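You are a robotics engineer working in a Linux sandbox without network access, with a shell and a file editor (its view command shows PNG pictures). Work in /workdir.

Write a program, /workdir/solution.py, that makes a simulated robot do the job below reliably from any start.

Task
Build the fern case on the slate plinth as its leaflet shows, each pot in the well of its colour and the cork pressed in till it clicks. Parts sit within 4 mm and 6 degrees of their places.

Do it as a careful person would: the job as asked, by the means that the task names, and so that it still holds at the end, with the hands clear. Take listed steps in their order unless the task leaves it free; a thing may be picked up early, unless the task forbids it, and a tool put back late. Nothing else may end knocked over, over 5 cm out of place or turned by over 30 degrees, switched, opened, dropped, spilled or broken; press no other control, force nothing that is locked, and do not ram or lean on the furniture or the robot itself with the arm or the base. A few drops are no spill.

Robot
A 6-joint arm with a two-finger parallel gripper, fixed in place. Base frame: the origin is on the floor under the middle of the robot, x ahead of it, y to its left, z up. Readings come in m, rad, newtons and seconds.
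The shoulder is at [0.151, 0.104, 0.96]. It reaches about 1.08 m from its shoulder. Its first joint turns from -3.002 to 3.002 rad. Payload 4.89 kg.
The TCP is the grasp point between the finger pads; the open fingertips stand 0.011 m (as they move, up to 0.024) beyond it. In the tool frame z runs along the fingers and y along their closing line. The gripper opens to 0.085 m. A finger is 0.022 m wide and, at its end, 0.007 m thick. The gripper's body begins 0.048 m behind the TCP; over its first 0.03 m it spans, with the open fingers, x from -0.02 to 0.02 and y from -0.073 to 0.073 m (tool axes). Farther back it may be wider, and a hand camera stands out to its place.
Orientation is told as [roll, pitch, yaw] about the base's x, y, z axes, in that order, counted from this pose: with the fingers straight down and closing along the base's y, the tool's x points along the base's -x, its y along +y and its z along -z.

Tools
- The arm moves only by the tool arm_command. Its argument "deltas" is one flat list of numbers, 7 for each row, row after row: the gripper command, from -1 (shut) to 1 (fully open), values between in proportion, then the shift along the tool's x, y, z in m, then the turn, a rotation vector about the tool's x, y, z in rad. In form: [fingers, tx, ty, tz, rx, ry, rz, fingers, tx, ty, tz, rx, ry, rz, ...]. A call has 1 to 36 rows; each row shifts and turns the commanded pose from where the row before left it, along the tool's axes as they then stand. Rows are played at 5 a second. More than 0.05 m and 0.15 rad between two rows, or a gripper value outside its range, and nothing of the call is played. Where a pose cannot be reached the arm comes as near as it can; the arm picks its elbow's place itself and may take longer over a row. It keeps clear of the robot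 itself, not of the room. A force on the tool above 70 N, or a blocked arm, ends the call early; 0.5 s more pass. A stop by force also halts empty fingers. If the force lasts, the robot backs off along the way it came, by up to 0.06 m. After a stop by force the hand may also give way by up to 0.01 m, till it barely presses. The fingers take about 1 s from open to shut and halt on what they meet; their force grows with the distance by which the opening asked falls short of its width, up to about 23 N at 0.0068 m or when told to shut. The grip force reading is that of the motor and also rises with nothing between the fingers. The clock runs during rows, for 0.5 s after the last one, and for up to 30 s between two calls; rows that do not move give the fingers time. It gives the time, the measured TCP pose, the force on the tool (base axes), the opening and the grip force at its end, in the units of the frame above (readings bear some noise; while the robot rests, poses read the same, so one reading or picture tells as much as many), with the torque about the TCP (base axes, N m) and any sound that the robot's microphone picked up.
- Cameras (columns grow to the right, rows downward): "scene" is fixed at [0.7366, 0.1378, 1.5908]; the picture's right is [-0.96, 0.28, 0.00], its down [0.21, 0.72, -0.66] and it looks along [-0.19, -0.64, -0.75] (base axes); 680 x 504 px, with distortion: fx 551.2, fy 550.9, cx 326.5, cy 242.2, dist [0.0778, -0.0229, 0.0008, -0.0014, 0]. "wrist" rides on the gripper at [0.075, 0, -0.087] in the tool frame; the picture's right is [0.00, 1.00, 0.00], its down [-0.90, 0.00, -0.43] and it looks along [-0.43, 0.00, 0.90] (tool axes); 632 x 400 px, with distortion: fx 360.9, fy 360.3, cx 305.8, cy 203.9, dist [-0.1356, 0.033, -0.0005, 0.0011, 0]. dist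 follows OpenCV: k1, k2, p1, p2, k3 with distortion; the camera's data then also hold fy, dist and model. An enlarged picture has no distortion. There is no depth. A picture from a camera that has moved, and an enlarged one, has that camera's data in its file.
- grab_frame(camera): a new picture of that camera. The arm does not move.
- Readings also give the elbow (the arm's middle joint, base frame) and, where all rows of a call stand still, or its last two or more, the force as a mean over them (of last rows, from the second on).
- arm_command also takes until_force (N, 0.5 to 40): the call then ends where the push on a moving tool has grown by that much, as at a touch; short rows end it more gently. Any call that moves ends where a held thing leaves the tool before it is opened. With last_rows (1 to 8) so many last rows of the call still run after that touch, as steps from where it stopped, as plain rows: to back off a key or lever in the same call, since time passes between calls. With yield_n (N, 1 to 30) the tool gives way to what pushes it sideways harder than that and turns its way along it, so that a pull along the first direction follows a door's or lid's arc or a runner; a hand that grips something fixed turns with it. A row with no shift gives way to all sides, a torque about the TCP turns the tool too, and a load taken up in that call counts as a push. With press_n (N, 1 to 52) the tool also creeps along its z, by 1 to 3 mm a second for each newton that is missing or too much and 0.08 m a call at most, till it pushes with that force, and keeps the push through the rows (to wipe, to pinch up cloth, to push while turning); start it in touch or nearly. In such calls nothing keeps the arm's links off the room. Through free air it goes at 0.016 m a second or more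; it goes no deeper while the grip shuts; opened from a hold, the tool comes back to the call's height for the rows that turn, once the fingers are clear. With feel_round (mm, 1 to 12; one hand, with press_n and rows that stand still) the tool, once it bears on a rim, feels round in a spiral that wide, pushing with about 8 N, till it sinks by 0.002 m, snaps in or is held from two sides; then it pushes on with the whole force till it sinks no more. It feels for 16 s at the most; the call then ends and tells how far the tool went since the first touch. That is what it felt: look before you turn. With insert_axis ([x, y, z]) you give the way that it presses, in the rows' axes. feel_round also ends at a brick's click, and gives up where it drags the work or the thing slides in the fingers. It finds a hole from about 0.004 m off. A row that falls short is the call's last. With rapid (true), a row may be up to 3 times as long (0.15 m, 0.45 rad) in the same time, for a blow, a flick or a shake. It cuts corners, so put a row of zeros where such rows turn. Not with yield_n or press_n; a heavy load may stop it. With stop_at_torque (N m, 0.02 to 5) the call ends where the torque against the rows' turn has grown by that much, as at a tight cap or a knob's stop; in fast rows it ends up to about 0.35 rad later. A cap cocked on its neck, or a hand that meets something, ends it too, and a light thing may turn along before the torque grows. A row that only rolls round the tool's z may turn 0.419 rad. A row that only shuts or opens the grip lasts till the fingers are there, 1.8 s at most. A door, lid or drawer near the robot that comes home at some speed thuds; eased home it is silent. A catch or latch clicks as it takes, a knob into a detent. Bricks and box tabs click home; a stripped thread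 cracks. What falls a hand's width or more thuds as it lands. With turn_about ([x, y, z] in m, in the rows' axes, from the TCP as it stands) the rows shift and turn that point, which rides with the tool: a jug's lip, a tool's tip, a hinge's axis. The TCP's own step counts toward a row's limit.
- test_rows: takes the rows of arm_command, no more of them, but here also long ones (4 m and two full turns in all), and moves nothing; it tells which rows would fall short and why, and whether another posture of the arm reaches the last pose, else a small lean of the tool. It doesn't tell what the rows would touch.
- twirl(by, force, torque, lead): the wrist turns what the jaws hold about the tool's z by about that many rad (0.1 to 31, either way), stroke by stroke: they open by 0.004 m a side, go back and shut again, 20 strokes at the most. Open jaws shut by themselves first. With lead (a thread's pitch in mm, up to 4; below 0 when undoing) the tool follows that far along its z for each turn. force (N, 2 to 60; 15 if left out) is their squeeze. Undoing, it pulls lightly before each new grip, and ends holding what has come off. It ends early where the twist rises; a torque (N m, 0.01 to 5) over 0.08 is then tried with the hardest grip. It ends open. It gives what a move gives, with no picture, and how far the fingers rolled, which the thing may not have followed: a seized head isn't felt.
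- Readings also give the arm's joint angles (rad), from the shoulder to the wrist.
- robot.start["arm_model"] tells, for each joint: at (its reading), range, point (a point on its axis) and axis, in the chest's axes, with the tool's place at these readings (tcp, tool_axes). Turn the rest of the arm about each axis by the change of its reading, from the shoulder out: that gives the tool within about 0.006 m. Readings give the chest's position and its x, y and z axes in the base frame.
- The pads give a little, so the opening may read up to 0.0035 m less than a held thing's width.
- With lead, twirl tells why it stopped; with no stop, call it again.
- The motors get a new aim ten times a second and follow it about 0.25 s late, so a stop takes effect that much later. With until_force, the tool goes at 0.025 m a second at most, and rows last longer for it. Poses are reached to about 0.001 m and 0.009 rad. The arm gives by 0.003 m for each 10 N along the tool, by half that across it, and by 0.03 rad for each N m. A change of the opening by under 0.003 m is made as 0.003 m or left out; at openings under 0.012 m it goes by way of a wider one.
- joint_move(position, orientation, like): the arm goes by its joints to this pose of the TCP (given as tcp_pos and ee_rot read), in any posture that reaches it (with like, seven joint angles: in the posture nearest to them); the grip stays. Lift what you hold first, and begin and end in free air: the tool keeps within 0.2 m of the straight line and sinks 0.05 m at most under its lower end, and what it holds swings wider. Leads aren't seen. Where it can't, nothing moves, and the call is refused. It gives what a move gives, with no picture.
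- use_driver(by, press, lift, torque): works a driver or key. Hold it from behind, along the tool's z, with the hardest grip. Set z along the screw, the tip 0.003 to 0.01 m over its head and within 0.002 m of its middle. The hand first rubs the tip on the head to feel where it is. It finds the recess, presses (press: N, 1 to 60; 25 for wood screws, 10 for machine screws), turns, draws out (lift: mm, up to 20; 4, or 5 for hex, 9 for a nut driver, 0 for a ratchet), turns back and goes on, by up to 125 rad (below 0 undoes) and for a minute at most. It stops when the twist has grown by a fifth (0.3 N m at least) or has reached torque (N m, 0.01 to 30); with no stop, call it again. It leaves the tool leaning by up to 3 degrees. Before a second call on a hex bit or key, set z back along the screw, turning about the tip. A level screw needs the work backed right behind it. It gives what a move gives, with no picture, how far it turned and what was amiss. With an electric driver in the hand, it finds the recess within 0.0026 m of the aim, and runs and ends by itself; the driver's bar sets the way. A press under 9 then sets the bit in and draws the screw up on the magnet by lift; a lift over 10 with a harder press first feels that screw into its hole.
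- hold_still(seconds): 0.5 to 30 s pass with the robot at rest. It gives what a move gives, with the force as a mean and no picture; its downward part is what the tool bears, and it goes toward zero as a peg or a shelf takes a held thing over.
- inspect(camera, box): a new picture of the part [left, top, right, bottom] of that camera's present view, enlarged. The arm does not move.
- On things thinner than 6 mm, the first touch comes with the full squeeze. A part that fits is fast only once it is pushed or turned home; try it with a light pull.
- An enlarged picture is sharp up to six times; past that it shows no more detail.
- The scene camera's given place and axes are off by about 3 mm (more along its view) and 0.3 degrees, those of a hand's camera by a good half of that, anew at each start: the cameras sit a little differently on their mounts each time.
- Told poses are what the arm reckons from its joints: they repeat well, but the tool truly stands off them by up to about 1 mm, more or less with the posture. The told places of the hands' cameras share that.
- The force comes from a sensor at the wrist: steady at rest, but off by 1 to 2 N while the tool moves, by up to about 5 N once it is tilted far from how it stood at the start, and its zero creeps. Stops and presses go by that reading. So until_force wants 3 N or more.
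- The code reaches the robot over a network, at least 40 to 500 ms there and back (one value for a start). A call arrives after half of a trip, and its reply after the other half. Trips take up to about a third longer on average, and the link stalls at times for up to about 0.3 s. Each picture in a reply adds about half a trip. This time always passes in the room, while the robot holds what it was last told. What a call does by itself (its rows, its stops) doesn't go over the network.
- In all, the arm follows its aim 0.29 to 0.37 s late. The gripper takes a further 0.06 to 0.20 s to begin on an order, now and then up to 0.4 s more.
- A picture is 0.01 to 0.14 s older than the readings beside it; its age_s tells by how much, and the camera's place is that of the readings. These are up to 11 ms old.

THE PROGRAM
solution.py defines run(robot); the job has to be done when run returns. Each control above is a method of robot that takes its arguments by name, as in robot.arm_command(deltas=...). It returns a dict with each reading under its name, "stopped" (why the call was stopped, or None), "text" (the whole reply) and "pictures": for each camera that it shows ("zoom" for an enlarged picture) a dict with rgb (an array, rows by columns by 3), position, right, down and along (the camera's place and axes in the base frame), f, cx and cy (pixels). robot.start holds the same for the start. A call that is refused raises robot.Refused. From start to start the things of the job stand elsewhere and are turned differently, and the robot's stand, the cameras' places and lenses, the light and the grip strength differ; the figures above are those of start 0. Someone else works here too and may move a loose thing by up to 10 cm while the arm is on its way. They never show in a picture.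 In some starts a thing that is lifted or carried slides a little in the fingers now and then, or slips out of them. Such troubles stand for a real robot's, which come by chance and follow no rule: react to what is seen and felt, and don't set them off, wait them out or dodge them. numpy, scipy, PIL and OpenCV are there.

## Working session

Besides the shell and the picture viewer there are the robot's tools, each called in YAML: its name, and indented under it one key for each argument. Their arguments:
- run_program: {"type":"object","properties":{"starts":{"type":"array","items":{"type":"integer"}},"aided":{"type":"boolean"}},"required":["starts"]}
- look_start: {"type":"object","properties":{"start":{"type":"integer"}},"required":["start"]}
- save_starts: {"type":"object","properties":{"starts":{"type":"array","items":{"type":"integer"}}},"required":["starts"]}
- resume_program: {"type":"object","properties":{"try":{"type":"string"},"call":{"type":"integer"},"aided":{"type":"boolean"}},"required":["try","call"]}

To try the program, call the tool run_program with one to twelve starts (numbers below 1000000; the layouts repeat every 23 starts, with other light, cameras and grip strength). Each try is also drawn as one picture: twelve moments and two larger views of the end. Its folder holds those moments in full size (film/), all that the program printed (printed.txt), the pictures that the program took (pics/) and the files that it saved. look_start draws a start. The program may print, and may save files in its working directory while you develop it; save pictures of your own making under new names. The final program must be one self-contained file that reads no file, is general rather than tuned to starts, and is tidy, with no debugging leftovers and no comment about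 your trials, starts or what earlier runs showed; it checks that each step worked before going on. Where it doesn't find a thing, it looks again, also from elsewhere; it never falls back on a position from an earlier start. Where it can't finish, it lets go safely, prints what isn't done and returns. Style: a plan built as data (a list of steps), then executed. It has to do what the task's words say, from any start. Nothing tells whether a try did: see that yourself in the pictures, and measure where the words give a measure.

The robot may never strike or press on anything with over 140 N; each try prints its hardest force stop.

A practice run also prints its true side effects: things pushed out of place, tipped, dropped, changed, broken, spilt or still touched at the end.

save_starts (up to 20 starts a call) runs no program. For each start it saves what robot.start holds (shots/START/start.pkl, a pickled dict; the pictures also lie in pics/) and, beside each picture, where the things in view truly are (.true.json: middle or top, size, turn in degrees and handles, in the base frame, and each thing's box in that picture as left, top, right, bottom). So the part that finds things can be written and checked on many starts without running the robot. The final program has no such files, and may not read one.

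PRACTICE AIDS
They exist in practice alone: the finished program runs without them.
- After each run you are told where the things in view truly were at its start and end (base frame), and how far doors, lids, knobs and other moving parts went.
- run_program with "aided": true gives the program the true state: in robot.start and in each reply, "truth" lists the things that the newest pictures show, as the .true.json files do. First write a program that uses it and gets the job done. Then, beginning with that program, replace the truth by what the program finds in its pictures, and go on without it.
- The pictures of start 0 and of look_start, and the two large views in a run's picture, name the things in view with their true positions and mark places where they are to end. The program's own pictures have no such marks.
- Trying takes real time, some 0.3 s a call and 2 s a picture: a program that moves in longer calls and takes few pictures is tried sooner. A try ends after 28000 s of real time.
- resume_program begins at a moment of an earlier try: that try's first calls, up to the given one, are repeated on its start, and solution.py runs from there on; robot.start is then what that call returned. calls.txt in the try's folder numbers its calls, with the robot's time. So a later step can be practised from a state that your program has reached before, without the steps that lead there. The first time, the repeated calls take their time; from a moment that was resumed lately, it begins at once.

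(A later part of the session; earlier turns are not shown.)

```bash
cd /workdir && cat parts/d_vision.py; cat tmp/q9.py; cat tmp/sk.py; cat hooks.py
```

```text
# ------------------------------------------------------------------ pictures and edge fits

EDGE_CONTRAST = 14.0
TRUSTED = 0.42                   # the share of a thing's edges that the pictures have to bear out
MOUNT_SPREAD = np.array([1.7 * MM] * 3 + [0.18 * DEG] * 3)


class View:
    """A picture, the camera's pose, and the parts of the robot that stood before it."""

    def __init__(self, picture, place, hiders=()):
        self.image = picture["rgb"].astype(np.float32)
        self.size = np.array(self.image.shape[1::-1])
        self.focal = np.array([picture["f"], picture.get("fy", picture["f"])])
        self.centre = np.array([picture["cx"], picture["cy"]])
        self.distortion = picture.get("dist", np.zeros(5))
        self.place, self.hiders = place, list(hiders)
        self.slopes = {}

    @property
    def eye(self):
        return self.place[:3, 3]

    def pixels(self, local):
        """Where points of the camera's frame fall in the picture."""
        x, y = np.clip(local[..., :2] / np.maximum(local[..., 2:], MM), -1.5, 1.5).T
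        k1, k2, p1, p2, k3 = self.distortion
        r2 = x * x + y * y
        gain = 1 + r2 * (k1 + r2 * (k2 + r2 * k3))
        bent = [x * gain + 2 * p1 * x * y + p2 * (r2 + 2 * x * x), y * gain + p1 * (r2 + 2 * y * y) + 2 * p2 * x * y]
        return np.transpose(bent) * self.focal + self.centre

    def project(self, points):
        return self.pixels(apply(inverse(self.place), points))

    def sees(self, points, hiders=(), margin=1.5 * MM):
        """Which points lie in the picture with nothing before them."""
        pixels = self.project(points)
        seen = np.all((pixels > 4) & (pixels < self.size - 5), axis=1)
        for solid, place in (*self.hiders, *hiders):
            back = inverse(place)
            seen[seen] = ~solid.hides(apply(back, points[seen]), apply(back, self.eye), margin)
        return seen

    def slope(self, blur):
        """The colour gradient, squared as a complex number; a step's size is its contrast."""
        if blur not in self.slopes:
            smooth = cv2.GaussianBlur(self.image, (0, 0), blur) * (1.25 * math.hypot(blur, 0.8))
            across, down = (cv2.Sobel(smooth, cv2.CV_32F, *order, ksize=1) for order in ((1, 0), (0, 1)))
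            self.slopes[blur] = np.dstack([(across ** 2 - down ** 2).sum(axis=2), 2 * (across * down).sum(axis=2)])
        return self.slopes[blur]


def sample(image, pixels):
    """The image's values at a table of pixel positions."""
    return cv2.remap(image, pixels.astype(np.float32), None, cv2.INTER_LINEAR, borderMode=cv2.BORDER_CONSTANT)


class Trace:
    """The edges of a shape that one view can see, to be matched with those in its picture."""

    def __init__(self, view, shape, place, hiders=()):
        edges = shape.edges(apply(inverse(place), view.eye))
        edges = edges[view.sees(apply(place, edges[:, :3]), hiders)]
        local = inverse(view.place) @ place
        self.view, self.scale = view, view.focal[0] / max(apply(local, shape.middle)[2], 0.05)
        ahead = view.pixels(apply(local, edges[:, :3] + MM * edges[:, 3:])) - view.pixels(apply(local, edges[:, :3]))
        length = np.linalg.norm(ahead, axis=1)
        long_enough = length > 0.12 * MM * self.scale
        self.points = edges[long_enough, :3]
        self.along = ahead[long_enough] / length[long_enough, None]
        self.normal = self.along[:, ::-1] * [-1, 1]
        x, y = self.normal.T
        self.doubled = np.c_[x * x - y * y, 2 * x * y].astype(np.float32)

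    def pixels(self, local):
        return self.view.pixels(apply(local, self.points))

    def agreement(self, pixels, width):
        """For each table row of positions, how many samples lie on an edge that runs their way."""
        slope = sample(self.view.slope(float(np.clip(round(width * self.scale), 1, 4))), pixels)
        size = np.hypot(slope[..., 0], slope[..., 1])
        along = slope[..., 0] * self.doubled[:, 0] + slope[..., 1] * self.doubled[:, 1]
        return (np.maximum(along, 0) ** 2 / (size + 1e-3) / (size + EDGE_CONTRAST ** 2)).sum(axis=1)

    def match(self, pixels, reach):
        """The offset of the picture's likeliest edge along each sample's normal, and its weight."""
        reach = max(reach * self.scale, 1.2)
        offsets = np.arange(-round(4 * reach), round(4 * reach) + 1) * 0.5
        across = pixels[:, None] + offsets[:, None] * self.normal[:, None]
        slope = sum(sample(self.view.slope(1.0), across + step * self.along[:, None]) for step in (-2, 0, 2)) / 3
        strength = np.sqrt(np.maximum(np.einsum("nok,nk->no", slope, self.doubled), 0))
        before, here, after = strength[:, :-2], strength[:, 1:-1], strength[:, 2:]
        worth = here * (here >= before) * (here > after) * np.exp(-0.5 * (offsets[1:-1] / reach) ** 2)
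        best = np.arange(len(pixels)), worth.argmax(axis=1)
        bend = np.minimum(before[best] - 2 * here[best] + after[best], -1e-6)
        offset = offsets[1:-1][best[1]] + np.clip(0.25 * (before[best] - after[best]) / bend, -0.25, 0.25)
        return offset, (worth[best] > 0) * here[best] ** 2 / (here[best] ** 2 + EDGE_CONTRAST ** 2)


class Alignment:
    """Seeks the unknowns that lay traces on the edges in their pictures.

    placings(unknowns) gives each trace's pose in its camera's frame; spread tells how far from
    zero each unknown is likely to be.
    """

    def __init__(self, traces, placings, spread):
        self.traces, self.placings, self.spread = traces, placings, np.array(spread, float)
        self.free = np.flatnonzero(self.spread)
        self.unknowns = np.zeros(len(spread))
        self.used = [index for index, trace in enumerate(traces) if len(trace.points)]
        self.count = sum(len(trace.points) for trace in traces)

    def pixels(self, unknowns):
        placings = self.placings(unknowns)
        return [self.traces[index].pixels(placings[index]) for index in self.used]

    def linearised(self):
        """Each trace with its pixels, and how they move when a free unknown grows by its spread."""
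        pixels = self.pixels(self.unknowns)
        moved = [self.pixels(self.unknowns + 0.01 * step) for step in np.diag(self.spread)[self.free]]
        return [(self.traces[index], pixels[k], np.array([(step[k] - pixels[k]) / 0.01 for step in moved]))
                for k, index in enumerate(self.used)]

    def search(self):
        """Tries many values at random, then fewer and fewer around the best."""
        chance = np.random.default_rng(0)
        terms = self.linearised()
        best = np.zeros((1, len(self.free)))
        for scatter, count, width in ((1.0, 3000, 0.7 * MM), (0.25, 50, 0.5 * MM), (0.08, 25, 0.3 * MM)):
            trials = best + scatter * chance.normal(size=(count, *best.shape))
            trials = np.vstack([best, trials.reshape(-1, len(self.free))])
            score = sum(trace.agreement(pixels + np.tensordot(trials, slopes, 1), width)
                        for trace, pixels, slopes in terms) / self.count
            best = trials[np.argsort(0.004 * (trials ** 2).sum(axis=1) - score)[:30]]
        self.unknowns[self.free] += best[0] * self.spread[self.free]

    def refine(self, reaches=(0.8 * MM, 0.5 * MM, 0.3 * MM, 0.3 * MM)):
        """Robust least squares on the distances to the matched edges."""
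        for reach in reaches:
            rows, offsets, weights, limits = [], [], [], []
            for trace, pixels, slopes in self.linearised():
                offset, weight = trace.match(pixels, reach)
                rows.append(np.einsum("knc,nc->nk", slopes, trace.normal))
                offsets.append(offset)
                weights.append(weight / (1 + (0.2 * MM * trace.scale) ** 2))
                limits.append(np.full(len(offset), max(0.5 * reach * trace.scale, 0.6)))
            rows, offsets, weights, limits = (np.concatenate(part) for part in (rows, offsets, weights, limits))
            now, step = self.unknowns[self.free] / self.spread[self.free], np.zeros(len(self.free))
            for _ in range(4):
                weighted = rows.T * (weights / (1 + ((offsets - rows @ step) / limits) ** 2))
                step = np.linalg.solve(weighted @ rows + np.eye(len(step)), weighted @ offsets - now)
            self.unknowns[self.free] += step * self.spread[self.free]

    def support(self):
        """The share of the samples that lie on an edge."""
        pixels = self.pixels(self.unknowns)
        return sum(self.traces[index].agreement(pixels[k][None], 0.3 * MM)[0]
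                   for k, index in enumerate(self.used)) / self.count


@dataclass
class Fit:
    motion: np.ndarray
    support: float
    count: int


def fit(items, views, spread, pivot, hiders=()):
    """The motion of a rigid group of shapes, each with its pose, that suits the pictures best.

    spread holds the likely shifts and turns along the axes of the pose pivot.
    """
    pairs = [(view, shape, place) for view in views for shape, place in items]
    before = np.array([inverse(view.place) @ pivot for view, _, _ in pairs])
    after = np.array([inverse(pivot) @ place for _, _, place in pairs])
    unknowns, motion = np.zeros(6), np.eye(4)
    for rough in (True, False):
        traces = []
        for view, shape, place in pairs:
            others = bodies_of((other, motion @ there) for other, there in items if there is not place)
            traces.append(Trace(view, shape, motion @ place, [*hiders, *others]))
        alignment = Alignment(traces, lambda values: before @ twist(values[:3], values[3:]) @ after, spread)
        if alignment.count < 12:
            return Fit(np.eye(4), 0.0, alignment.count)
        alignment.unknowns = unknowns
        if rough:
            alignment.search()
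        alignment.refine()
        motion = pivot @ twist(unknowns[:3], unknowns[3:]) @ inverse(pivot)
    return Fit(motion, alignment.support(), alignment.count)


def measure(shape, place, views, spread, hiders):
    """A fit of one shape that also finds out which way its sides face; spread's x runs along a lying shape."""
    pivot = pose(*apply(place, shape.middle), heading_of(place))
    if shape.blank is None:
        return fit([(shape, place)], views, spread, pivot, hiders)

    def evidence(there):
        traces = [Trace(view, shape, there, hiders) for view in views]
        return sum(trace.agreement(trace.pixels(inverse(trace.view.place) @ there)[None], 0.3 * MM)[0]
                   - 0.4 * len(trace.points) for trace in traces if len(trace.points))

    starts = [place @ pose(yaw=yaw) for yaw in np.arange(5) * QUARTER / 5]
    found, start = max(((fit([(shape.blank, start)], views, spread, pivot, hiders), start) for start in starts),
                       key=lambda pair: pair[0].support)
    best = max((found.motion @ start @ pose(yaw=quarters * QUARTER) for quarters in range(4)), key=evidence)
    return Fit(best @ inverse(place), found.support, found.count)


def bodies_of(items):
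    return [(solid, place) for shape, place in items for solid in shape.solids]


def place_of(picture):
    return frame_of(picture["position"], [picture["right"], picture["down"], picture["along"]])


class Cameras:
    """Takes pictures, and keeps what has been learnt about the cameras' true poses."""

    def __init__(self, arm):
        self.arm, self.lenses = arm, arm.robot.start["pictures"]
        tool = frame_of(arm.tool[:3, 3], arm.robot.start["arm_model"]["tool_axes"])
        self.mount = self.told_mount = inverse(tool) @ place_of(self.lenses["wrist"])
        self.scene = place_of(self.lenses["scene"])

    def view(self, camera, picture):
        tool = self.arm.tool
        fingers = [(solid, tool) for solid in finger_solids(round(self.arm.opening / MM))]
        if camera == "wrist":
            return View(picture, tool @ self.mount, fingers)
        return View(picture, self.scene, fingers + self.arm.linkage.bodies(tool))

    def box(self, camera, points):
        """The part of a camera's picture around some points, or None if they lie outside it."""
        lens = self.view(camera, self.lenses[camera])
        pixels = lens.project(points)
        low, high = np.maximum(pixels.min(axis=0) - 10, 0), np.minimum(pixels.max(axis=0) + 10, lens.size)
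        if np.any(high - low < 15):
            return None
        half = lens.size / 2 * max(((high - low) / lens.size).max(), 0.2)
        middle = np.clip((low + high) / 2, half, lens.size - half)
        return [int(value) for value in (*(middle - half), *(middle + half))]

    def look(self, camera, points=None):
        """A new view, enlarged around the points if some are given."""
        box = None if points is None else self.box(camera, points)
        if box is None:
            picture = self.arm.robot.grab_frame(camera=camera)["pictures"][camera]
        else:
            picture = self.arm.robot.inspect(camera=camera, box=box)["pictures"]["zoom"]
        if camera == "wrist":
            self.arm.locate(place_of(picture) @ inverse(self.told_mount))
        return self.view(camera, picture)

    def calibrate_wrist(self, views, plinth):
        """Corrects the wrist camera's mount from views of the plinth; gives the plinth's pose."""
        tools = [view.place @ inverse(self.mount) for view in views]
        for view in views[:1], views:
            plinth = fit([(PLINTH, plinth)], view, (3 * MM, 3 * MM, 2 * MM, 0, 0, 0.03), plinth).motion @ plinth
        guesses = [fit([(PLINTH, plinth)], [view], (2 * MM,) * 3 + (0.004,) * 3, plinth).motion @ plinth
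                   for view in views]

        def placings(values):
            mount = self.mount @ twist(values[:3], values[3:6])
            return [inverse(tool @ mount) @ plinth @ pose(*values[6:]) for tool in tools]

        def mismatch(values):
            marks = square(80, PLINTH_TOP) * MM
            return np.r_[values[:6] / MOUNT_SPREAD * 0.15, np.ravel([
                view.pixels(apply(local, marks)) - view.project(apply(guess, marks))
                for view, guess, local in zip(views, guesses, placings(values))])]

        values = least_squares(mismatch, np.zeros(10), x_scale=MM, loss="soft_l1", f_scale=0.5).x
        if np.abs(mismatch(values)).max() > 6:
            raise Setback("the views of the plinth don't agree")
        plinth, self.mount = plinth @ pose(*values[6:]), self.mount @ twist(values[:3], values[3:6])
        return plinth

    def calibrate_scene(self, view, plinth):
        """Corrects the scene camera's pose from a view of the plinth."""
        for spread, pivot in (((6 * MM, 6 * MM, 0, 0, 0, 0.005), plinth),
                              ((3 * MM, 3 * MM, 5 * MM, 0.005, 0.005, 0.005), view.place)):
            found = fit([(PLINTH, plinth)], [view], spread, pivot)
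            if found.support >= TRUSTED:
                self.scene = view.place = inverse(found.motion) @ view.place


exec(open('/workdir/tmp/ds.py').read())
for i,(run,k,st) in enumerate(surveys()):
    if i%2!=int(sys.argv[1]): continue
    room,chart,d=load(run,k); t0=time.process_time(); Finder(room,chart).parts(); msg=[]
    for n,P,yaw,_ in st:
        c=[(np.linalg.norm(t.middle-P),abs(wrap(yaw_of(t.place)-yaw,t.shape.period)) if t.shape.period else 0) for t in room.waiting(KN[n])]
        e,a=min(c,default=(9,0))
        if e>0.004 or a>0.1: msg.append('%s %.1f mm %.0f deg'%(n,e*1e3,a/DEG))
    print(run,k,len(room.waiting()),'%.0fs'%(time.process_time()-t0),msg,flush=True)
# offline: replay a stock-taking. usage: sk.py run_start N
exec(open('/workdir/fv.py').read().split("if __name__")[0])
import resource
KN={k.name:k for k in PARTS_LIST}; SN={id(v):k for k,v in list(globals().items()) if isinstance(v,Shape)}; SN[id(POST.blank)]='POST.blank'
def load(run,k):
    d=pickle.load(open(glob.glob(f'/workdir/runs/{run}*/stock{k}.pkl')[0],'rb'))
    room=Room(d['table'],d['outline'],d['walls'])
    for n,p,ri,step,seat in d['things']:
        if n in KN: t=room.add(Thing(KN[n].shape,p,KN[n],KN[n].rests[ri])); t.step=step and Step(step,KN[n],seat); t.seat=seat
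        else:
            t=room.add(Thing(globals()[n],p))
            if n=='PLINTH': room.plinth=t
    room.stands=[Thing(globals()[n],p) for n,p in d['stands']]
    vs=[View(picof(run,n),place,[(Solid(c/MM),p) for c,p in hid]) for n,cam,place,hid in d['views']]
    return room,Chart(vs,d['centre'],0.75),d
def rss(): return resource.getrusage(resource.RUSAGE_SELF).ru_maxrss/1e3
if __name__=='__main__':
    run=sys.argv[1]
    for k in sys.argv[2:]:
        room,chart,d=load(run,k)
        def note(self,*w):
            if len(w)==4: P=w[2].motion@w[3]; print('  ',SN[id(w[0])],'c%.2f s%.2f n%d'%(w[1],w[2].support,w[2].count),apply(P,w[0].middle).round(3),'t%.0f'%(tilt_of(P)/DEG),'rss %.0f t %.0f'%(rss(),time.process_time()-t0))
        Finder.note=note; t0=time.process_time(); print('rss',rss()); Finder(room,chart).parts()
        print(run,k,'%.0fs'%(time.process_time()-t0),'found',[(t.kind.name,t.middle.round(3)) for t in room.waiting() if is_lying(t.place)],'rss',rss())
# dev only: logging wrappers, executed after the parts
import os, time, traceback
LOG=open('log.txt','w')
def log(*a): print(*a,file=LOG,flush=True)
def show(T): return '(%.2f %.2f %.2f | %.2f %.2f %.2f)'%(*(T[:3,3]*1000),*np.degrees(turn_of(T)))
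SN={id(v):k for k,v in list(globals().items()) if isinstance(v,Shape)}; SN[id(POST.blank)]='POST.blank'
_fit=fit; NF=[0]; CALL=[0]
def fit(items,views,spread,pivot,hiders=()):
    f=_fit(items,views,spread,pivot,hiders); NF[0]+=1; fr=sys._getframe(1)
    while fr.f_code.co_name in('<listcomp>','<genexpr>','measure','<lambda>'): fr=fr.f_back
    who=fr.f_code.co_name
    if who!='find': log('   fit%03d %s %s x%d v%s %s sup %.2f n %d'%(NF[0],who,SN.get(id(items[-1][0])),len(items),[getattr(v,'n',0) for v in views],show(inverse(pivot)@f.motion@pivot),f.support,f.count))
    pickle.dump(dict(items=[(SN.get(id(s)),p) for s,p in items],views=[(getattr(v,'n',0),getattr(v,'cam',''),v.place,[(s.corners,p) for s,p in v.hiders]) for v in views],spread=spread,pivot=pivot,hiders=[(s.corners,p) for s,p in hiders],motion=f.motion,tag=NF[0]),FITS); FITS.flush()
    return f
FITS=open('fits.pkl','wb'); REPLIES=open('replies.pkl','wb')
_look=Cameras.look
def look(self,camera,points=None):
    v=_look(self,camera,points); v.n=CALL[0]; v.cam=camera; return v
Cameras.look=look
_measure=measure
def measure(shape,place,*a):
    f=_measure(shape,place,*a); fr=sys._getframe(1)
    if fr.f_code.co_name=='sightings':
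        P=f.motion@place; log('   cand%03d %s col %.2f sup %.2f n %d at %.4f %.4f %.4f yaw %.1f'%(NF[0],SN.get(id(shape)),fr.f_locals['score'],f.support,f.count,*apply(P,shape.middle),yaw_of(P)/DEG))
    return f
def bare(r):
    r=dict(r); r['pictures']={c:{k:v for k,v in p.items() if k!='rgb'} for c,p in r.get('pictures',{}).items()}; return r
class Spy:
    def __init__(s,robot): s._r=robot; s.start=robot.start; s.Refused=robot.Refused; pickle.dump(('start',{},bare(robot.start)),REPLIES)
    def __getattr__(s,name):
        f=getattr(s._r,name)
        def g(**k):
            r=f(**k); CALL[0]+=1; pickle.dump((name,k,bare(r)),REPLIES); REPLIES.flush()
            if name not in('inspect','grab_frame'):
                log(' c%d %s n%d %s t%.0f p%s r%s F%s T%s w%.4f %s %s'%(CALL[0],name[:3],len(k.get('deltas',[]))//7,{a:b for a,b in k.items() if a!='deltas'} or '',r['t'],r['tcp_pos'],r['ee_rot'],r['force'],r['ft_torque'],r['grip_width'],(r['stopped'] or '')[:60],r.get('heard','')))
            return r
        return g
def traced(cls,name,after=None):
    f=getattr(cls,name)
    def g(self,*a,**k):
        log('>',name,*[getattr(x,'label','') for x in a])
        try: r=f(self,*a,**k)
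        except (Setback,Slip) as e: log('  SETBACK in',name,e); raise
        if after: log('  =',name,after(self,r,*a))
        return r
    setattr(cls,name,g)
for _n in ('carry_out','pick','release','put_back','recover','survey','press_home'): traced(Builder,_n)
traced(Builder,'calibrate',lambda s,r:'plinth %s mount %s walls %s'%(show(s.room.plinth.place),show(inverse(s.cameras.told_mount)@s.cameras.mount),[(round(math.degrees(math.atan2(n[1],n[0]))),round(float(x),2)) for n,x in s.room.walls]))
traced(Builder,'take_stock',lambda s,r:''.join('\n      stock %s %.4f %.4f %.4f yaw %.1f tilt %.0f'%(t.kind.name,*t.middle,yaw_of(t.place)/DEG,tilt_of(t.place)/DEG) for t in s.room.waiting()))
_parts=Finder.parts; NS=[0]
def parts(self):
    NS[0]+=1; r=self.room; KI={id(k):k.name for k in PARTS_LIST}
    pickle.dump(dict(views=[(v.n,v.cam,v.place,[(s.corners,p) for s,p in v.hiders]) for v in self.chart.views],centre=self.chart.corner+self.chart.cell*(self.chart.count-1)/2,table=r.table,outline=r.outline,walls=r.walls,things=[(t.kind.name if t.kind else SN[id(t.shape)],t.place,t.kind.rests.index(t.rest) if t.kind else 0,t.step and t.step.label,t.seat) for t in r.things],stands=[(SN[id(t.shape)],t.place) for t in r.stands]),open('stock%d.pkl'%NS[0],'wb'))
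    _parts(self)
Finder.parts=parts
traced(Builder,'set_down',lambda s,r,*a:'above %.1f'%((s.move.thing.middle[2]-apply(a[0](),s.move.thing.shape.middle)[2])*1e3))
traced(Builder,'choose',lambda s,m,*a:'%s az %.0f lean %.0f hold %.0f %.0f %.0f cost %.1f'%('DETOUR' if m.is_detour else '',m.grip.azimuth/DEG,m.grip.lean/DEG,m.grip.across,m.grip.along,m.grip.floor,m.cost))
traced(Builder,'measure_held',lambda s,r,*a:'grip %s goal %s'%(show(inverse(s.move.grip.hold)@s.move.grip.tool@s.held@s.move.grip.hold),show(inverse(s.move.goal)@s.move.thing.place)))
traced(Builder,'line_up')
traced(Builder,'check_seated',lambda s,r,t:show(inverse(s.room.plinth.place@t.seat)@t.place))
_run=run
def run(robot):
    try: _run(Spy(robot))
    except Exception: log(traceback.format_exc()); raise
if os.path.exists('/workdir/exp.py'): exec(compile(open('/workdir/exp.py').read(),'exp.py','exec'))
```

```bash
cd /workdir && cat parts/f_plan.py; cat fv.py; cat tmp/ds.py; cat build.py
```

```text
# ------------------------------------------------------------------- parts and the plan

@dataclass(eq=False)
class Rest:
    """A way to stand on the table, at any spot and yaw."""
    place: np.ndarray
    marks: list                  # points of the thing for each of its colours; the first colour ends at its outline
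    period: float                # the turn about the vertical that its colours can't tell from none
    spread: tuple                # how far off a pose may be that is found by colour


def upright(marks, period=0.0, turn=0.0, height=0.0):
    return Rest(pose(z=height * MM), marks, period, (4 * MM, 4 * MM, 0, 0, 0, turn))


def lying(marks, tilt, radius, height, rocking=0.0):
    """The rest of a part that has fallen over and lies on its rim of some radius, at some height from its foot."""
    place = pose(z=radius * MM * math.sin(tilt)) @ twist(turn=(0, tilt, 0)) @ pose(z=-height * MM)
    return Rest(place, marks, 2 * math.pi, (5 * MM, 3.5 * MM, 0, 0, rocking, 0.12))


@dataclass(eq=False)
class Kind:
    """A sort of part and the way to handle it; measures are millimetres."""
    name: str
    shape: Shape
    rests: tuple                 # how it waits, and then how it may lie after a fall
    width: float                 # between the pads
    holds: tuple                 # where the pads may hold: across and along their line, and how far down
    bite: float                  # from the fingertips to the middle of the hold
    turns: int                   # how many evenly spaced ways the fingers can close on it
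    entry: float                 # how far it travels inside its seat
    tolerance: tuple             # how well it has to be lined up along its x and y
    play: tuple = (0.5 * MM, 0.5 * MM, 0.3 * MM, 0.003, 0.003, 0.005)
    stand: Shape = None          # the piece of a holder or rack that it waits in

    @property
    def is_round(self):
        return self.turns > 4

    @property
    def is_thin(self):
        return self.width < 6


def pot(name, shape, marks, tilt):
    return Kind(name, shape, (upright(marks), lying(marks, tilt, 18.5, POT_TOP - 11, 0.03)),
                width=37, holds=lattice((0, -3, 3), [0], (15, 27)), bite=12, turns=24,
                entry=WELL_DEPTH, tolerance=(1.0, 1.0))


FERN = pot("fern pot", TALL_POT, FERN_MARKS, 88 * DEG)
NERVE_PLANT = pot("nerve plant pot", TALL_POT, NERVE_PLANT_MARKS, 88 * DEG)
MOSS = pot("moss pot", LOW_POT, MOSS_MARKS, 82 * DEG)
CORNER_POST = Kind(
    "corner post", POST,
    (upright(POST_MARKS, 0, 0.12, STAND_FLOOR), lying(POST_MARKS, QUARTER, 9, TENON + POST_BODY / 2)),
    width=18, holds=lattice((0, -12, 12), [0], (POST_TOP - 50, POST_TOP - 32)), bite=15, turns=4,
    entry=TENON, tolerance=(0.5, 0.5), stand=POST_STAND, play=(0.1 * MM, 0.1 * MM, 0.1 * MM, 0.006, 0.006, 0.01))
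CLEAR_PANE = Kind(
    "pane", PANE, (upright(PANE_MARKS, math.pi, 0.05, STAND_FLOOR),),
    width=3, holds=lattice([0], [0], (PANE_TOP - 46, PANE_TOP - 30)), bite=18, turns=2,
    entry=POST_BODY, tolerance=(1.8, 0.35), stand=PANE_STAND)
OAK_FRAME = Kind(
    "oak frame", FRAME, (upright(FRAME_MARKS, QUARTER, 0.05),),
    width=23.2, holds=lattice([0], (-59.4, 59.4), [2.5]), bite=7, turns=4, entry=PIN, tolerance=(1.0, 1.0))
GLAZED_ROOF = Kind(
    "roof", ROOF, (upright(ROOF_MARKS, QUARTER, 0.05),),
    width=34, holds=lattice([0], [0], [ROOF_TOP - 15]), bite=8, turns=24, entry=SPIGOT, tolerance=(1.0, 1.0))
VENT_CORK = Kind(
    "cork", CORK, (upright(CORK_MARKS), lying(FALLEN_CORK_MARKS, 88 * DEG, 13, SHANK + 7)),
    width=26, holds=lattice((0, -3, 3), [0], [SHANK + 2.5]), bite=7, turns=24, entry=SHANK, tolerance=(0.7, 0.7))
PARTS_LIST = {OAK_FRAME: 1, GLAZED_ROOF: 1, CORNER_POST: 4, CLEAR_PANE: 4,
              FERN: 1, MOSS: 1, NERVE_PLANT: 1, VENT_CORK: 1}
POTS = {FERN: TERRACOTTA, NERVE_PLANT: WHITE, MOSS: BLUE}


@dataclass(eq=False)
class Step:
    """One part to put in its seat, a pose in the plinth's frame; the plinth's front faces -y."""
    label: str
    kind: Kind
    seat: np.ndarray
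    guides: tuple = ()           # the steps whose parts take this one
    clicks: bool = False


def seat(x, y, z, quarters=0):
    return pose(x * MM, y * MM, (PLINTH_TOP + z) * MM, quarters * QUARTER)


def make_plan(wells):
    """The leaflet's steps in their order; wells gives each pot's well."""
    eaves = POST_BODY + FRAME_THICKNESS - SPIGOT
    posts = "front left post", "front right post", "back right post", "back left post"
    return [
        Step("fern pot", FERN, seat(*wells[FERN], -WELL_DEPTH)),
        Step("nerve plant pot", NERVE_PLANT, seat(*wells[NERVE_PLANT], -WELL_DEPTH)),
        Step("moss pot", MOSS, seat(*wells[MOSS], -WELL_DEPTH)),
        Step("front left post", CORNER_POST, seat(-60, -60, -TENON, 0)),
        Step("front right post", CORNER_POST, seat(60, -60, -TENON, 1)),
        Step("back right post", CORNER_POST, seat(60, 60, -TENON, 2)),
        Step("back left post", CORNER_POST, seat(-60, 60, -TENON, 3)),
        Step("back pane", CLEAR_PANE, seat(0, 60, 0, 0), ("back left post", "back right post")),
        Step("left pane", CLEAR_PANE, seat(-60, 0, 0, 1), ("front left post", "back left post")),
        Step("front pane", CLEAR_PANE, seat(0, -60, 0, 0), ("front left post", "front right post")),
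        Step("right pane", CLEAR_PANE, seat(60, 0, 0, 1), ("front right post", "back right post")),
        Step("oak frame", OAK_FRAME, seat(0, 0, POST_BODY), posts),
        Step("roof", GLAZED_ROOF, seat(0, 0, eaves), ("oak frame",)),
        Step("cork", VENT_CORK, seat(0, 0, eaves + ROOF_TOP - SHANK), ("roof",), clicks=True),
    ]


# ------------------------------------------------------------- the room and the grips in it

FINGER_GAP = 5 * MM
LEAST_CLEARANCE, AMPLE_CLEARANCE = 1.5 * MM, 12 * MM
LEANS = np.arange(-125, 126, 5) * DEG


@dataclass(eq=False)
class Thing:
    shape: Shape
    place: np.ndarray
    kind: Kind = None
    rest: Rest = None
    home: np.ndarray = None      # where it is put if it can't go to its seat
    step: Step = None            # the step that has built it in
    seat: np.ndarray = None

    @property
    def cloud(self):
        return apply(self.place, self.shape.cloud)

    @property
    def middle(self):
        return apply(self.place, self.shape.middle)


class Room:
    """What is known to stand on the table, and the walls behind its edges."""

    def __init__(self, table, outline=(), walls=()):
        self.table, self.outline, self.walls = table, np.float32(outline), walls
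        self.things, self.plinth = [], None
        self.stands = []
        self.misread = []        # the poses in which a close look has found no part

    def add(self, thing):
        self.things.append(thing)
        return thing

    def note_stand(self, thing):
        """Keeps in mind the piece of a holder or rack around a part, for it stays when the part goes."""
        height = thing.place[2, 3] - self.table
        if thing.kind.stand and not is_lying(thing.place) and abs(height - STAND_FLOOR * MM) < 3 * MM:
            stand = Thing(thing.kind.stand, raised(thing.place, -STAND_FLOOR * MM))
            self.stands = [stand, *(other for other in self.stands if gap(other.place, stand.place)[0] > 30 * MM)]

    def is_free(self, shape, place):
        """Whether a thing is over the table and beside all that is known to be there; it may stand in a holder."""
        def depth(outline):
            return cv2.pointPolygonTest(outline, tuple(apply(place, shape.middle)[:2]), True)

        others = self.things + (self.stands if is_lying(place) else [])
        footprints = (cv2.convexHull(other.cloud[:, :2].astype(np.float32)) for other in others)
        return depth(self.outline) > -10 * MM and all(depth(footprint) < -8 * MM for footprint in footprints)

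    def at_case(self, thing):
        return np.abs(apply(inverse(self.plinth.place), thing.middle)[:2]).max() < 85 * MM

    def waiting(self, kind=None):
        return [thing for thing in self.things if thing.kind and not thing.step and kind in (None, thing.kind)]

    def case(self):
        return [self.plinth, *(thing for thing in self.things if thing.step)]

    def guides(self, step):
        return [thing for thing in self.things if thing.step and thing.step.label in step.guides]

    def mouth(self, guides):
        """The plinth's pose as the tops of some guides have it, for they stand with some play."""
        place = self.plinth.place
        if not guides:
            return place
        tops = [thing.shape.cloud[thing.shape.cloud[:, 2] > thing.shape.high[2] - 13 * MM] for thing in guides]
        ideal = np.vstack([apply(place @ thing.seat, top) for thing, top in zip(guides, tops)])
        real = np.vstack([apply(thing.place, top) for thing, top in zip(guides, tops)])
        a, b = ((points - points.mean(axis=0)) @ [1, 1j, 0] for points in (ideal, real))
        shift = (real - ideal).mean(axis=0) * [1, 1, 0]
        return shifted(turned(place, np.angle(np.vdot(a, b)) * UP, ideal.mean(axis=0)), shift)

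    def others(self, *left_out):
        return [thing for thing in self.things if thing not in left_out]

    def hiders(self, *left_out):
        return bodies_of((thing.shape, thing.place) for thing in self.others(*left_out) + self.stands)

    def cloud(self, *left_out):
        return np.vstack([np.empty((0, 3)), *(thing.cloud for thing in self.others(*left_out) + self.stands)])

    def stops(self, thing):
        """The free poses in which a part can be set down for a while, the upright ones first."""
        kind, way = thing.kind, (self.plinth.middle - thing.middle)[:2]
        heading = math.atan2(way[1], way[0])
        spots = [pose(*thing.middle[:2] + share * way, self.table, heading) for share in (0.3, 0.5, 0.15, 0)]
        bases = [stand.place for stand in self.stands if stand.shape is kind.stand] or spots
        yaws = [0] if kind.is_round else np.arange(kind.turns) * 2 * math.pi / kind.turns
        stops = [base @ pose(yaw=yaw) @ kind.rests[0].place for base in bases for yaw in yaws]
        if is_lying(thing.place):
            rest = inverse(pose(*thing.middle[:2], self.table, heading_of(thing.place))) @ thing.place
            stops += [spot @ pose(yaw=quarters * QUARTER) @ rest for spot in spots for quarters in range(4)]
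        things, all_in = np.vstack([other.cloud for other in self.others(thing)]), self.cloud(thing)
        return [stop for stop in stops if self.clearance(
            bodies_of([(kind.shape, raised(stop, 3 * MM))]), things if kind.stand and not is_lying(stop) else all_in)]

    def highest(self, a, b, *left_out):
        """The height of the things along the way between two points; no less than that of a waiting post."""
        cloud, way = self.cloud(*left_out), (b - a)[:2]
        shares = np.clip((cloud - a)[:, :2] @ way / (way @ way + 1e-9), 0, 1)
        near = np.linalg.norm((cloud - a)[:, :2] - shares[:, None] * way, axis=1) < 0.14
        return cloud[near, 2].max(initial=self.table + STAND_FLOOR * MM + POST.high[2])

    def clearance(self, bodies, cloud):
        """How near some solids come to a cloud of points, the table and the walls."""
        least = AMPLE_CLEARANCE
        for solid, place in bodies:
            corners = apply(place, solid.corners)
            near = np.all((cloud > corners.min(axis=0) - least) & (cloud < corners.max(axis=0) + least), axis=1)
            least = min(solid.distance(apply(inverse(place), cloud[near])).min(initial=least),
                        *(offset - (corners @ normal).max() for normal, offset in self.walls), least)
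            if min(least, corners[:, 2].min() - self.table) < LEAST_CLEARANCE:
                return 0.0
        return least


@dataclass(frozen=True)
class Grip:
    """A way to hold a part. The hand leans about its closing line, so the pads stay upright."""
    kind: Kind
    azimuth: float
    lean: float
    across: float
    along: float
    floor: float

    @property
    def cost(self):
        """Upright, central and deep grips are the best."""
        return abs(self.lean) / (8 * DEG) + abs(self.across) / 2 + (self.floor - self.kind.holds[:, 2].min()) / 4

    @property
    def depth(self):
        """How far the part could slide down and still be held."""
        return min(self.kind.shape.high[2] - self.floor * MM, 50 * MM)

    @property
    def hold(self):
        """The upright frame in the middle of the hold, in the part's frame."""
        height = self.floor + 11 * abs(math.sin(self.lean)) + self.kind.bite * max(math.cos(self.lean), 0)
        return pose(yaw=self.azimuth) @ pose(self.across * MM, self.along * MM, height * MM)

    @property
    def tool(self):
        back = self.kind.bite * MM - fingertip(self.kind.width * MM)
        return self.hold @ twist(turn=(0, self.lean, 0)) @ FINGERS_DOWN @ pose(z=back)

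    @property
    def opening(self):
        return self.kind.width * MM + 2 * FINGER_GAP

    def squared(self, held, middle):
        """A part's pose in the tool's frame, put flat between pads that meet at y = middle."""
        hold = inverse(self.tool) @ self.hold
        off = inverse(hold) @ held @ self.hold
        turn = turn_of(off) * [0, 1, self.kind.is_round]
        return hold @ twist((off[0, 3], middle, off[2, 3]), turn) @ inverse(self.hold)


@dataclass
class Move:
    """A part's way from where it stands to a goal; cost tells how awkward that is."""
    thing: Thing
    grip: Grip
    goal: np.ndarray
    cost: float
    is_detour: bool = False


class Planner:
    """Chooses grips that the arm can reach, clear of all other things, at both ends of a move.

    Poses of the tool that are turned like the ones tried before count as a little worse.
    """

    def __init__(self, room, linkage, tried=()):
        self.room, self.linkage, self.tried = room, linkage, tried

    def awkwardness(self, tool, opening, rise, cloud):
        """The cost of a pose that the tool has to leave by rising; infinite where it can't be had."""
        linkage = self.linkage
        if abs(tool[2, 1]) > math.sin(8 * DEG) or linkage.is_awry(tool):
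            return math.inf
        slack, roll = linkage.slack(raised(tool, rise)), abs(linkage.roll(tool))
        if linkage.slack(tool) < REACH_MARGIN or slack < -15 * MM or roll > ROLL_LIMIT:
            return math.inf
        clearance = AMPLE_CLEARANCE
        for height in (0, 60 * MM, 120 * MM):
            there = raised(tool, height)
            there = linkage.within_reach(there, there[:3, 3])
            fingers = [(solid, there) for solid in finger_solids(round(opening / MM))]
            clearance = min(clearance, self.room.clearance(fingers + linkage.bodies(there), cloud))
            if clearance < LEAST_CLEARANCE:
                return math.inf
        strain = max(0.0, 1 - (slack - REACH_MARGIN) / (30 * MM))
        return (0.1 * roll ** 2 + 4 * (1 - clearance / AMPLE_CLEARANCE) ** 2 + 2 * strain ** 2
                + 2 * tilt_of(tool @ FINGERS_DOWN) ** 4 + sum(gap(tool, other)[1] < 0.5 for other in self.tried))

    def move(self, thing, start, goal):
        """The best move of a thing to a goal or to a pose just like it; None if there is none."""
        kind, period, best = thing.kind, thing.shape.period, None
        cloud, entry = self.room.cloud(thing), kind.entry * MM
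        azimuths = np.arange(kind.turns) * 2 * math.pi / kind.turns
        manners = [Grip(kind, 0.0, lean, *hold) for lean in LEANS for hold in kind.holds]
        for manner in filter(self.fits_in_hand, sorted(manners, key=lambda grip: grip.cost)):
            if best and manner.cost >= best.cost:
                break
            grips = [replace(manner, azimuth=azimuth) for azimuth in azimuths]
            picks = [self.awkwardness(start @ grip.tool, grip.opening, 25 * MM, cloud) for grip in grips]
            if min(picks) == math.inf:
                continue
            puts = [self.awkwardness(goal @ grip.tool, grip.opening, entry + 10 * MM, cloud) for grip in grips]
            for (grip, pick), (like, put) in itertools.product(zip(grips, picks), zip(grips, puts)):
                turn, cost = like.azimuth - grip.azimuth, manner.cost + pick + put
                if (not period or abs(wrap(turn, period)) < 1e-6) and cost < (best.cost if best else math.inf):
                    best = Move(thing, grip, goal @ pose(yaw=turn), cost)
        return best

    def detour(self, thing, goal):
        """A move that only sets a thing down otherwise, so that it can go on to its goal in a new grip."""
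        stops = self.room.stops(thing)
        for stop in stops:
            move = self.move(thing, thing.place, stop)
            onward = [goal, *(other for other in stops if is_lying(stop) and not is_lying(other))]
            if move and any(self.move(thing, move.goal, end) for end in onward):
                return replace(move, is_detour=True)
        return None

    @staticmethod
    def fits_in_hand(grip):
        points = apply(inverse(grip.tool), grip.kind.shape.cloud)
        return all(solid.distance(points).min() > 4 * MM for solid in HAND_BODY)


# usage: fv.py run tag...   -> tmp/f.png ; also importable helpers
exec(open('/workdir/dv.py').read())
def readfits(run):
    out={}
    with open(glob.glob(f'/workdir/runs/{run}*/fits.pkl')[0],'rb') as f:
        while True:
            try: d=pickle.load(f); out[d['tag']]=d
            except EOFError: return out
@functools.lru_cache(None)
def picmap(run):
    folder=glob.glob(f'/workdir/runs/{run}*/')[0]
    calls=[int(l.split()[0]) for l in open(folder+'calls.txt') if 'inspect' in l or 'grab_frame' in l]
    files=sorted((f for f in glob.glob(folder+'pics/*.png') if '/000_' not in f),key=lambda f:int(f.split('/')[-1].split('_')[0]))
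    return dict(zip(calls,files))
def picof(run,n): return loadpic(picmap(run)[n][:-4])
def rebuild(run,d):
    S=lambda hs:[(Solid(c/MM),p) for c,p in hs]
    vs=[]
    for n,cam,place,hid in d['views']:
        v=View(picof(run,n),place,S(hid)); v.cam=cam; vs.append(v)
    return [(eval(s),p) for s,p in d['items']],vs,S(d['hiders'])
def draw(items,v,hid,scale=1):
    return overlay(v,items,scale,False,hid)
if __name__=='__main__':
    run=sys.argv[1]; F=readfits(run); ims=[]
    for t in sys.argv[2:]:
        d=F[int(t)]; items,vs,hid=rebuild(run,d)
        for v in vs:
            its=[(s,d['motion']@p) for s,p in items]
            im=cv2.resize(v.image[:,:,::-1].astype(np.uint8),None,fx=1,fy=1)
            for s,p in its:
                tr=Trace(v,s,p,[*hid,*bodies_of((a,b) for a,b in its if b is not p)])
                if len(tr.points):
                    for u in tr.pixels(inverse(v.place)@p): cv2.circle(im,(int(round(u[0]*8)),int(round(u[1]*8))),8,(0,255,0),-1,cv2.LINE_AA,3)
            cv2.putText(im,t,(4,16),0,0.6,(0,255,255),2); ims.append(im)
    mont('/workdir/tmp/f.png',ims,min(len(ims),2 if len(ims)==4 else 3))
# dataset of surveys with the true places of the upright parts
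exec(open('/workdir/tmp/sk.py').read().split("if __name__=='__main__'")[0])
import re,os
np.set_printoptions(precision=2,suppress=True,linewidth=160)
def stock(run,k=0):
    s=open(f'/workdir/runs/{run}/log.txt').read().split('= take_stock')[1+k].split('\n>')[0]
    return [(m[0],np.array(m[1:4],float),float(m[4])*DEG,int(m[5])) for m in re.findall(r'stock (\D+?) (\S+) (\S+) (\S+) yaw (\S+) tilt (\d+)',s)]
def surveys():
    for dd in sorted(glob.glob('/workdir/runs/02[0-3]*')):
        if not os.path.exists(dd+'/stock1.pkl'): continue
        run=dd.split('/')[-1]; st=stock(run)
        if run[-2:] in('13','36') and run[:3]=='023': st.append(('nerve plant pot',np.array([0.274,-0.774,0.779]),0,0))
        for k in (1,2,3) if run[:3]=='023' else (1,): yield run,k,st
# build.py final|dev
import glob,sys
src='\n\n\n'.join(open(f).read().strip('\n') for f in sorted(glob.glob('/workdir/parts/[a-z]_*.py')))+'\n'
open('/workdir/tmp/final.py','w').write(src)
for i,l in enumerate(src.split('\n')):
    if len(l)>120: print('long',i+1,len(l),l[:60])
open('/workdir/solution.py','w').write(src if sys.argv[1]=='final' else src+'\n\nimport sys, pickle\n'+open('/workdir/hooks.py').read())
print(sys.argv[1],src.count('\n'),'lines')
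```

```bash
cd /workdir && cat parts/c_arm.py; python - <<'E'
import cv2,numpy as np
d='runs/025_start43/pics/'
ims=[cv2.imread(d+n+'_wrist.png') for n in ('044','047','049','052','055','058')]
cv2.imwrite('tmp/m43.png',np.vstack([np.hstack(ims[:2]),np.hstack(ims[2:4]),np.hstack(ims[4:])]))
E
```

```text
# --------------------------------------------------------------------------------- arm

FULL_OPENING = 85 * MM
REACH_MARGIN = 8 * MM
ROLL_LIMIT = 2.9
MAX_ROWS = 36


def fingertip(opening):
    """How far the fingertips stand beyond the TCP."""
    return 11 * MM + math.sqrt(0.0571 ** 2 - (0.0375 - (FULL_OPENING - opening) / 2) ** 2) - 0.043


@functools.lru_cache(maxsize=None)
def finger_solids(millimetres):
    """The pads, then the rest of the fingers, in the tool's frame at an opening."""
    inner, tip = millimetres / 2, fingertip(millimetres * MM) / MM
    outlines = [
        [(11, inner, tip), (11, inner + 7, tip), (11, inner + 14, tip - 8), (11, inner + 14, tip - 38),
         (11, inner, tip - 38)],
        [(13, inner + 14, tip - 20), (19.5, inner + 32, tip - 40), (19.5, inner + 32, tip - 55),
         (19.5, inner + 2, tip - 55), (19.5, inner + 2, tip - 38)],
        [(19.5, inner + 32, tip - 50), (19.5, inner + 2, tip - 50), (19.5, 0, -72), (19.5, 0, -100),
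         (19.5, 68, -100), (19.5, 68, -75)]]
    return [Solid([(x * front, y * side, z) for x, y, z in outline for front in (-1, 1)])
            for outline in outlines for side in (-1, 1)]


HAND_BODY = [drum(46, -300, 44, -70), block((-64, -30), 22, (-145, -80)), block((35, 98), 18, (-125, -76))]
WRIST_LINK, SIDE_LINK, FOREARM = drum(46, -60, 46, 100), drum(48, -190, 48, 55), drum(48, -40, 62, 392)


class Linkage:
    """What the arm reaches in its present posture, from the robot's own arm model."""

    def __init__(self, start):
        model = start["arm_model"]
        point = np.array(model["point"]) + start["chest position"]
        side = np.array(model["axis"][1])
        tcp = np.array(model["tcp"]) + start["chest position"]
        along = np.array(model["tool_axes"][2])

        def in_plane(vector):
            return np.linalg.norm(vector - (vector @ side) * side)

        self.base = point[0]
        self.upper_arm, self.forearm = in_plane(point[3] - point[1]), in_plane(point[4] - point[3])
        self.hand = (tcp - point[5]) @ along
        centre = tcp - self.hand * along
        self.offset = (centre - self.base) @ side
        self.wrist = in_plane(centre - point[4])

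    def bearing(self, point):
        """The angle of the first joint that brings the wrist's centre over a point."""
        x, y = point[:2] - self.base[:2]
        return math.atan2(y, x) - math.asin(min(1.0, self.offset / math.hypot(x, y)))

    def joints(self, tool):
        """The wrist's centre, its two axes, and the way from the shoulder to the forearm's end."""
        centre = tool[:3, 3] - self.hand * tool[:3, 2]
        bearing = self.bearing(centre)
        side = np.array([-math.sin(bearing), math.cos(bearing), 0.0])
        outward = unit(np.cross(tool[:3, 2], side))
        return centre, side, outward, centre - self.wrist * outward - self.offset * side - self.base

    def is_awry(self, tool):
        """Whether the hand leans so far that the wrist's joints fall in line or it meets the robot's stand."""
        _, side, _, stretch = self.joints(tool)
        return (tilt_of(tool @ FINGERS_DOWN) > 71 * DEG or abs(side @ tool[:3, 2]) > math.sin(56 * DEG)
                or stretch[2] < -70 * MM and math.hypot(*stretch[:2]) < 0.32)

    def slack(self, tool):
        """How much reach is left at a pose of the tool."""
        return self.upper_arm + self.forearm - np.linalg.norm(self.joints(tool)[3])

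    def roll(self, tool):
        """The angle of the last joint."""
        outward = self.joints(tool)[2]
        return math.atan2(tool[:3, 0] @ np.cross(outward, tool[:3, 2]), -tool[:3, 0] @ outward)

    def bodies(self, tool):
        """The hand's body and the arm as far as the elbow, as solids with their poses."""
        centre, side, outward, stretch = self.joints(tool)
        length = np.linalg.norm(stretch)
        cosine = (length ** 2 + self.forearm ** 2 - self.upper_arm ** 2) / (2 * length * self.forearm)
        back = twist(turn=side * math.acos(min(1.0, cosine)))[:3, :3] @ -stretch
        return [*((solid, tool) for solid in HAND_BODY),
                (WRIST_LINK, pointing(centre, -outward)),
                (SIDE_LINK, pointing(centre - self.wrist * outward, side)),
                (FOREARM, pointing(self.base + stretch, back))]

    def within_reach(self, tool, pivot, margin=REACH_MARGIN):
        """The pose leant towards the robot about a point, just as far as the reach asks."""
        if self.slack(tool) >= margin:
            return tool
        axis = np.cross(unit((pivot - self.base) * [1, 1, 0]), UP)
        low, high = 0.0, 1.0
        for _ in range(12):
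            lean = (low + high) / 2
            if self.slack(turned(tool, lean * axis, pivot)) >= margin:
                high = lean
            else:
                low = lean
        return turned(tool, high * axis, pivot)

    def swing(self, a, b, carried, shares):
        """Poses between two that tilt a carried frame no more than it is at their ends.

        They roll the way round that the last joint allows.
        """
        def parts(tool):
            frame = tool @ carried
            heading = self.bearing(tool[:3, 3] - self.hand * tool[:3, 2]) - self.roll(tool)
            yaw = yaw_of(frame)
            facing = yaw + yaw_of(inverse(carried) @ FINGERS_DOWN)
            yaw += heading + wrap(facing - heading) - facing
            return np.r_[frame[:3, 3], turn_of(pose(yaw=-yaw) @ frame), yaw]

        mixes = [(1 - share) * parts(a) + share * parts(b) for share in shares]
        return [pose(*mix[:3], mix[6]) @ twist(turn=mix[3:6]) @ inverse(carried) for mix in mixes]


class Arm:
    """Moves the tool and keeps its latest readings, and the aim that the next rows start from."""

    def __init__(self, robot):
        self.robot = robot
        self.linkage = Linkage(robot.start)
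        self.command, self.clicked = 1.0, False
        self.read(robot.start)
        self.aim, self.sightings = self.tool, 0

    def read(self, reply):
        self.reply = reply
        self.tool = twist(reply["tcp_pos"], Rotation.from_euler("xyz", reply["ee_rot"]).as_rotvec())
        self.tool = self.tool @ FINGERS_DOWN
        self.opening = reply["grip_width"]
        self.clicked |= any(word in str(reply.get("heard")) for word in ("snap", "click"))

    def locate(self, tool):
        """Takes in the tool's exact pose, which scatters about the aim with the joints' friction."""
        self.sightings += 1
        self.tool, self.aim = tool, between(self.aim, tool, 1 / min(self.sightings, 3))

    def play(self, rows, **options):
        """Plays rows of shift and turn; tells why they were stopped, if they were."""
        for first in range(0, len(rows), MAX_ROWS):
            deltas = [float(value) for row in rows[first:first + MAX_ROWS]
                      for value in (self.command, *row)]
            self.read(self.robot.arm_command(deltas=deltas, **options))
            if self.reply["stopped"]:
                return self.reply["stopped"]
            if "out of reach" in self.reply["text"]:
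                return "stopped at the end of its reach"
        return None

    def follow(self, poses, step=40 * MM, pause=1, **options):
        """Takes the tool through the poses in rows of a given length, then pauses for some rows."""
        rows, last = [], self.aim
        for target in poses:
            distance, angle = gap(last, target)
            count = max(1, math.ceil(max(distance / step, angle / 0.14) - 0.01))
            origin = last
            for index in range(1, count + 1):
                ahead = between(origin, target, index / count)
                delta = inverse(last) @ ahead
                rows.append(np.r_[delta[:3, 3], turn_of(delta)])
                last = ahead
        stopped = self.play(rows + [np.zeros(6)] * pause, **options)
        if stopped or gap(last, self.aim)[0] > 40 * MM:
            self.sightings = 0
        self.aim = self.tool if stopped else last
        return stopped

    def run_up(self, target, pivot):
        """A way to a nearby pose that takes up the joints' friction the same way each time."""
        axes = pose(yaw=self.linkage.bearing(target[:3, 3]))
        start = shifted(turned(target, apply(axes, (0.03, 0, -0.03)), pivot), apply(axes, (0, 2.5 * MM, 9 * MM)))
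        return [between(start, target, share) for share in (0, 0.1, 0.5, 0.85, 1)]

    def fingers(self, opening):
        self.command = float(np.clip(2 * opening / FULL_OPENING - 1, -1, 1))
        self.play([np.zeros(6)])
```

View /workdir/tmp/m43.png

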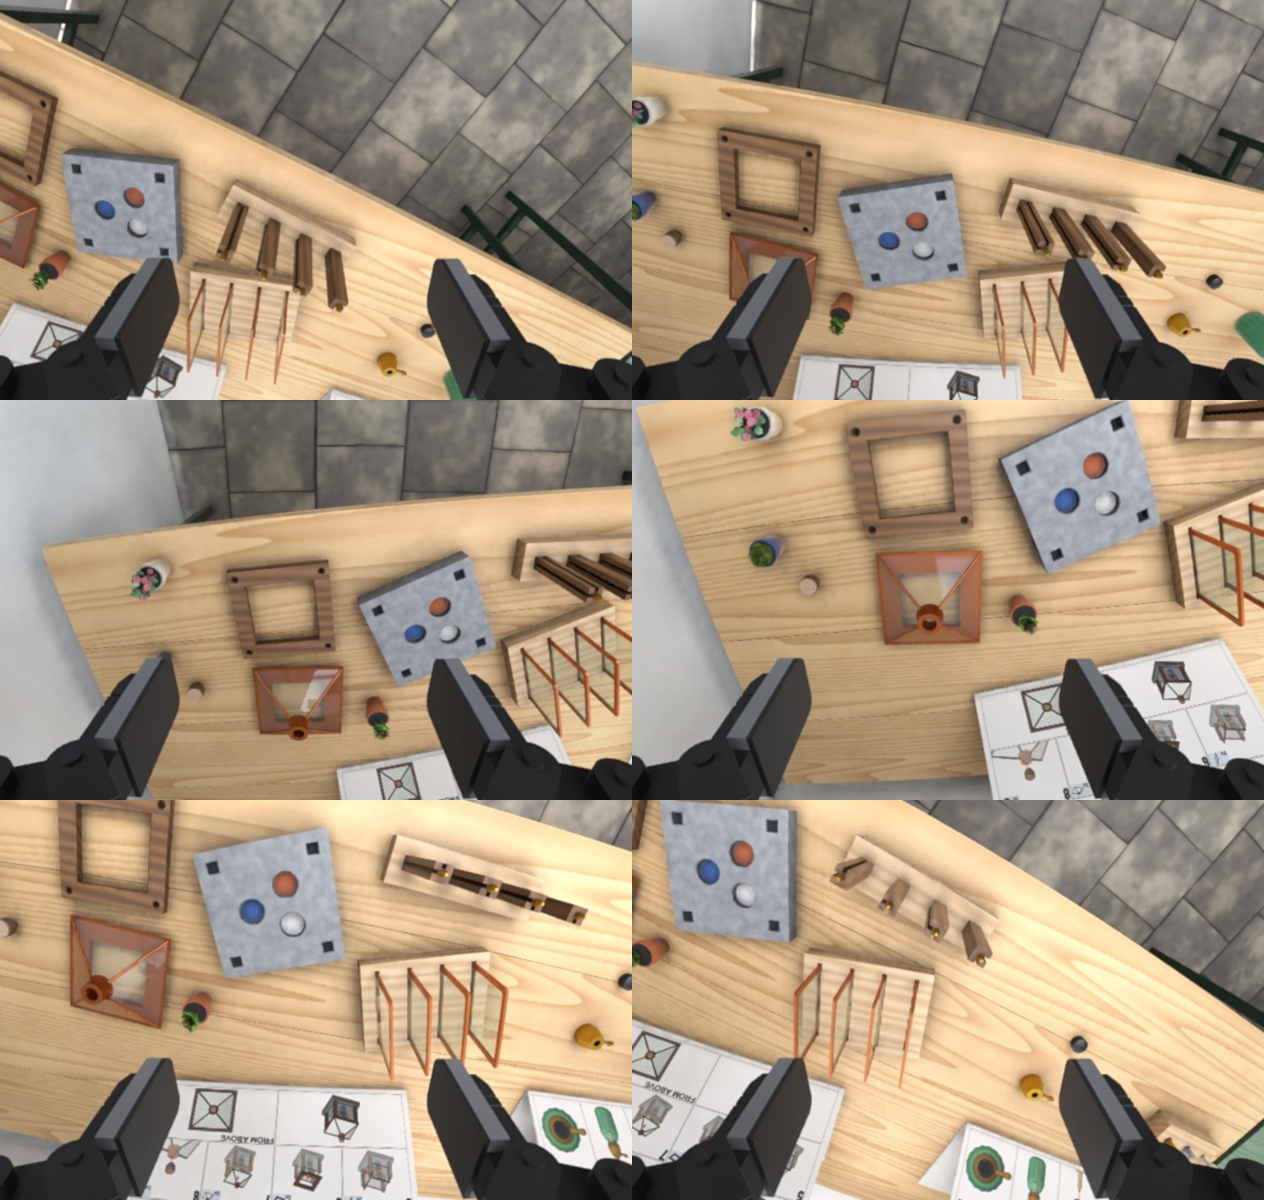

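```bash
cd /workdir && cp -r parts tmp/parts_ctx7 && cp solution.py tmp/solution_ctx7.py && python build.py dev
```

```text
dev 1825 lines
```

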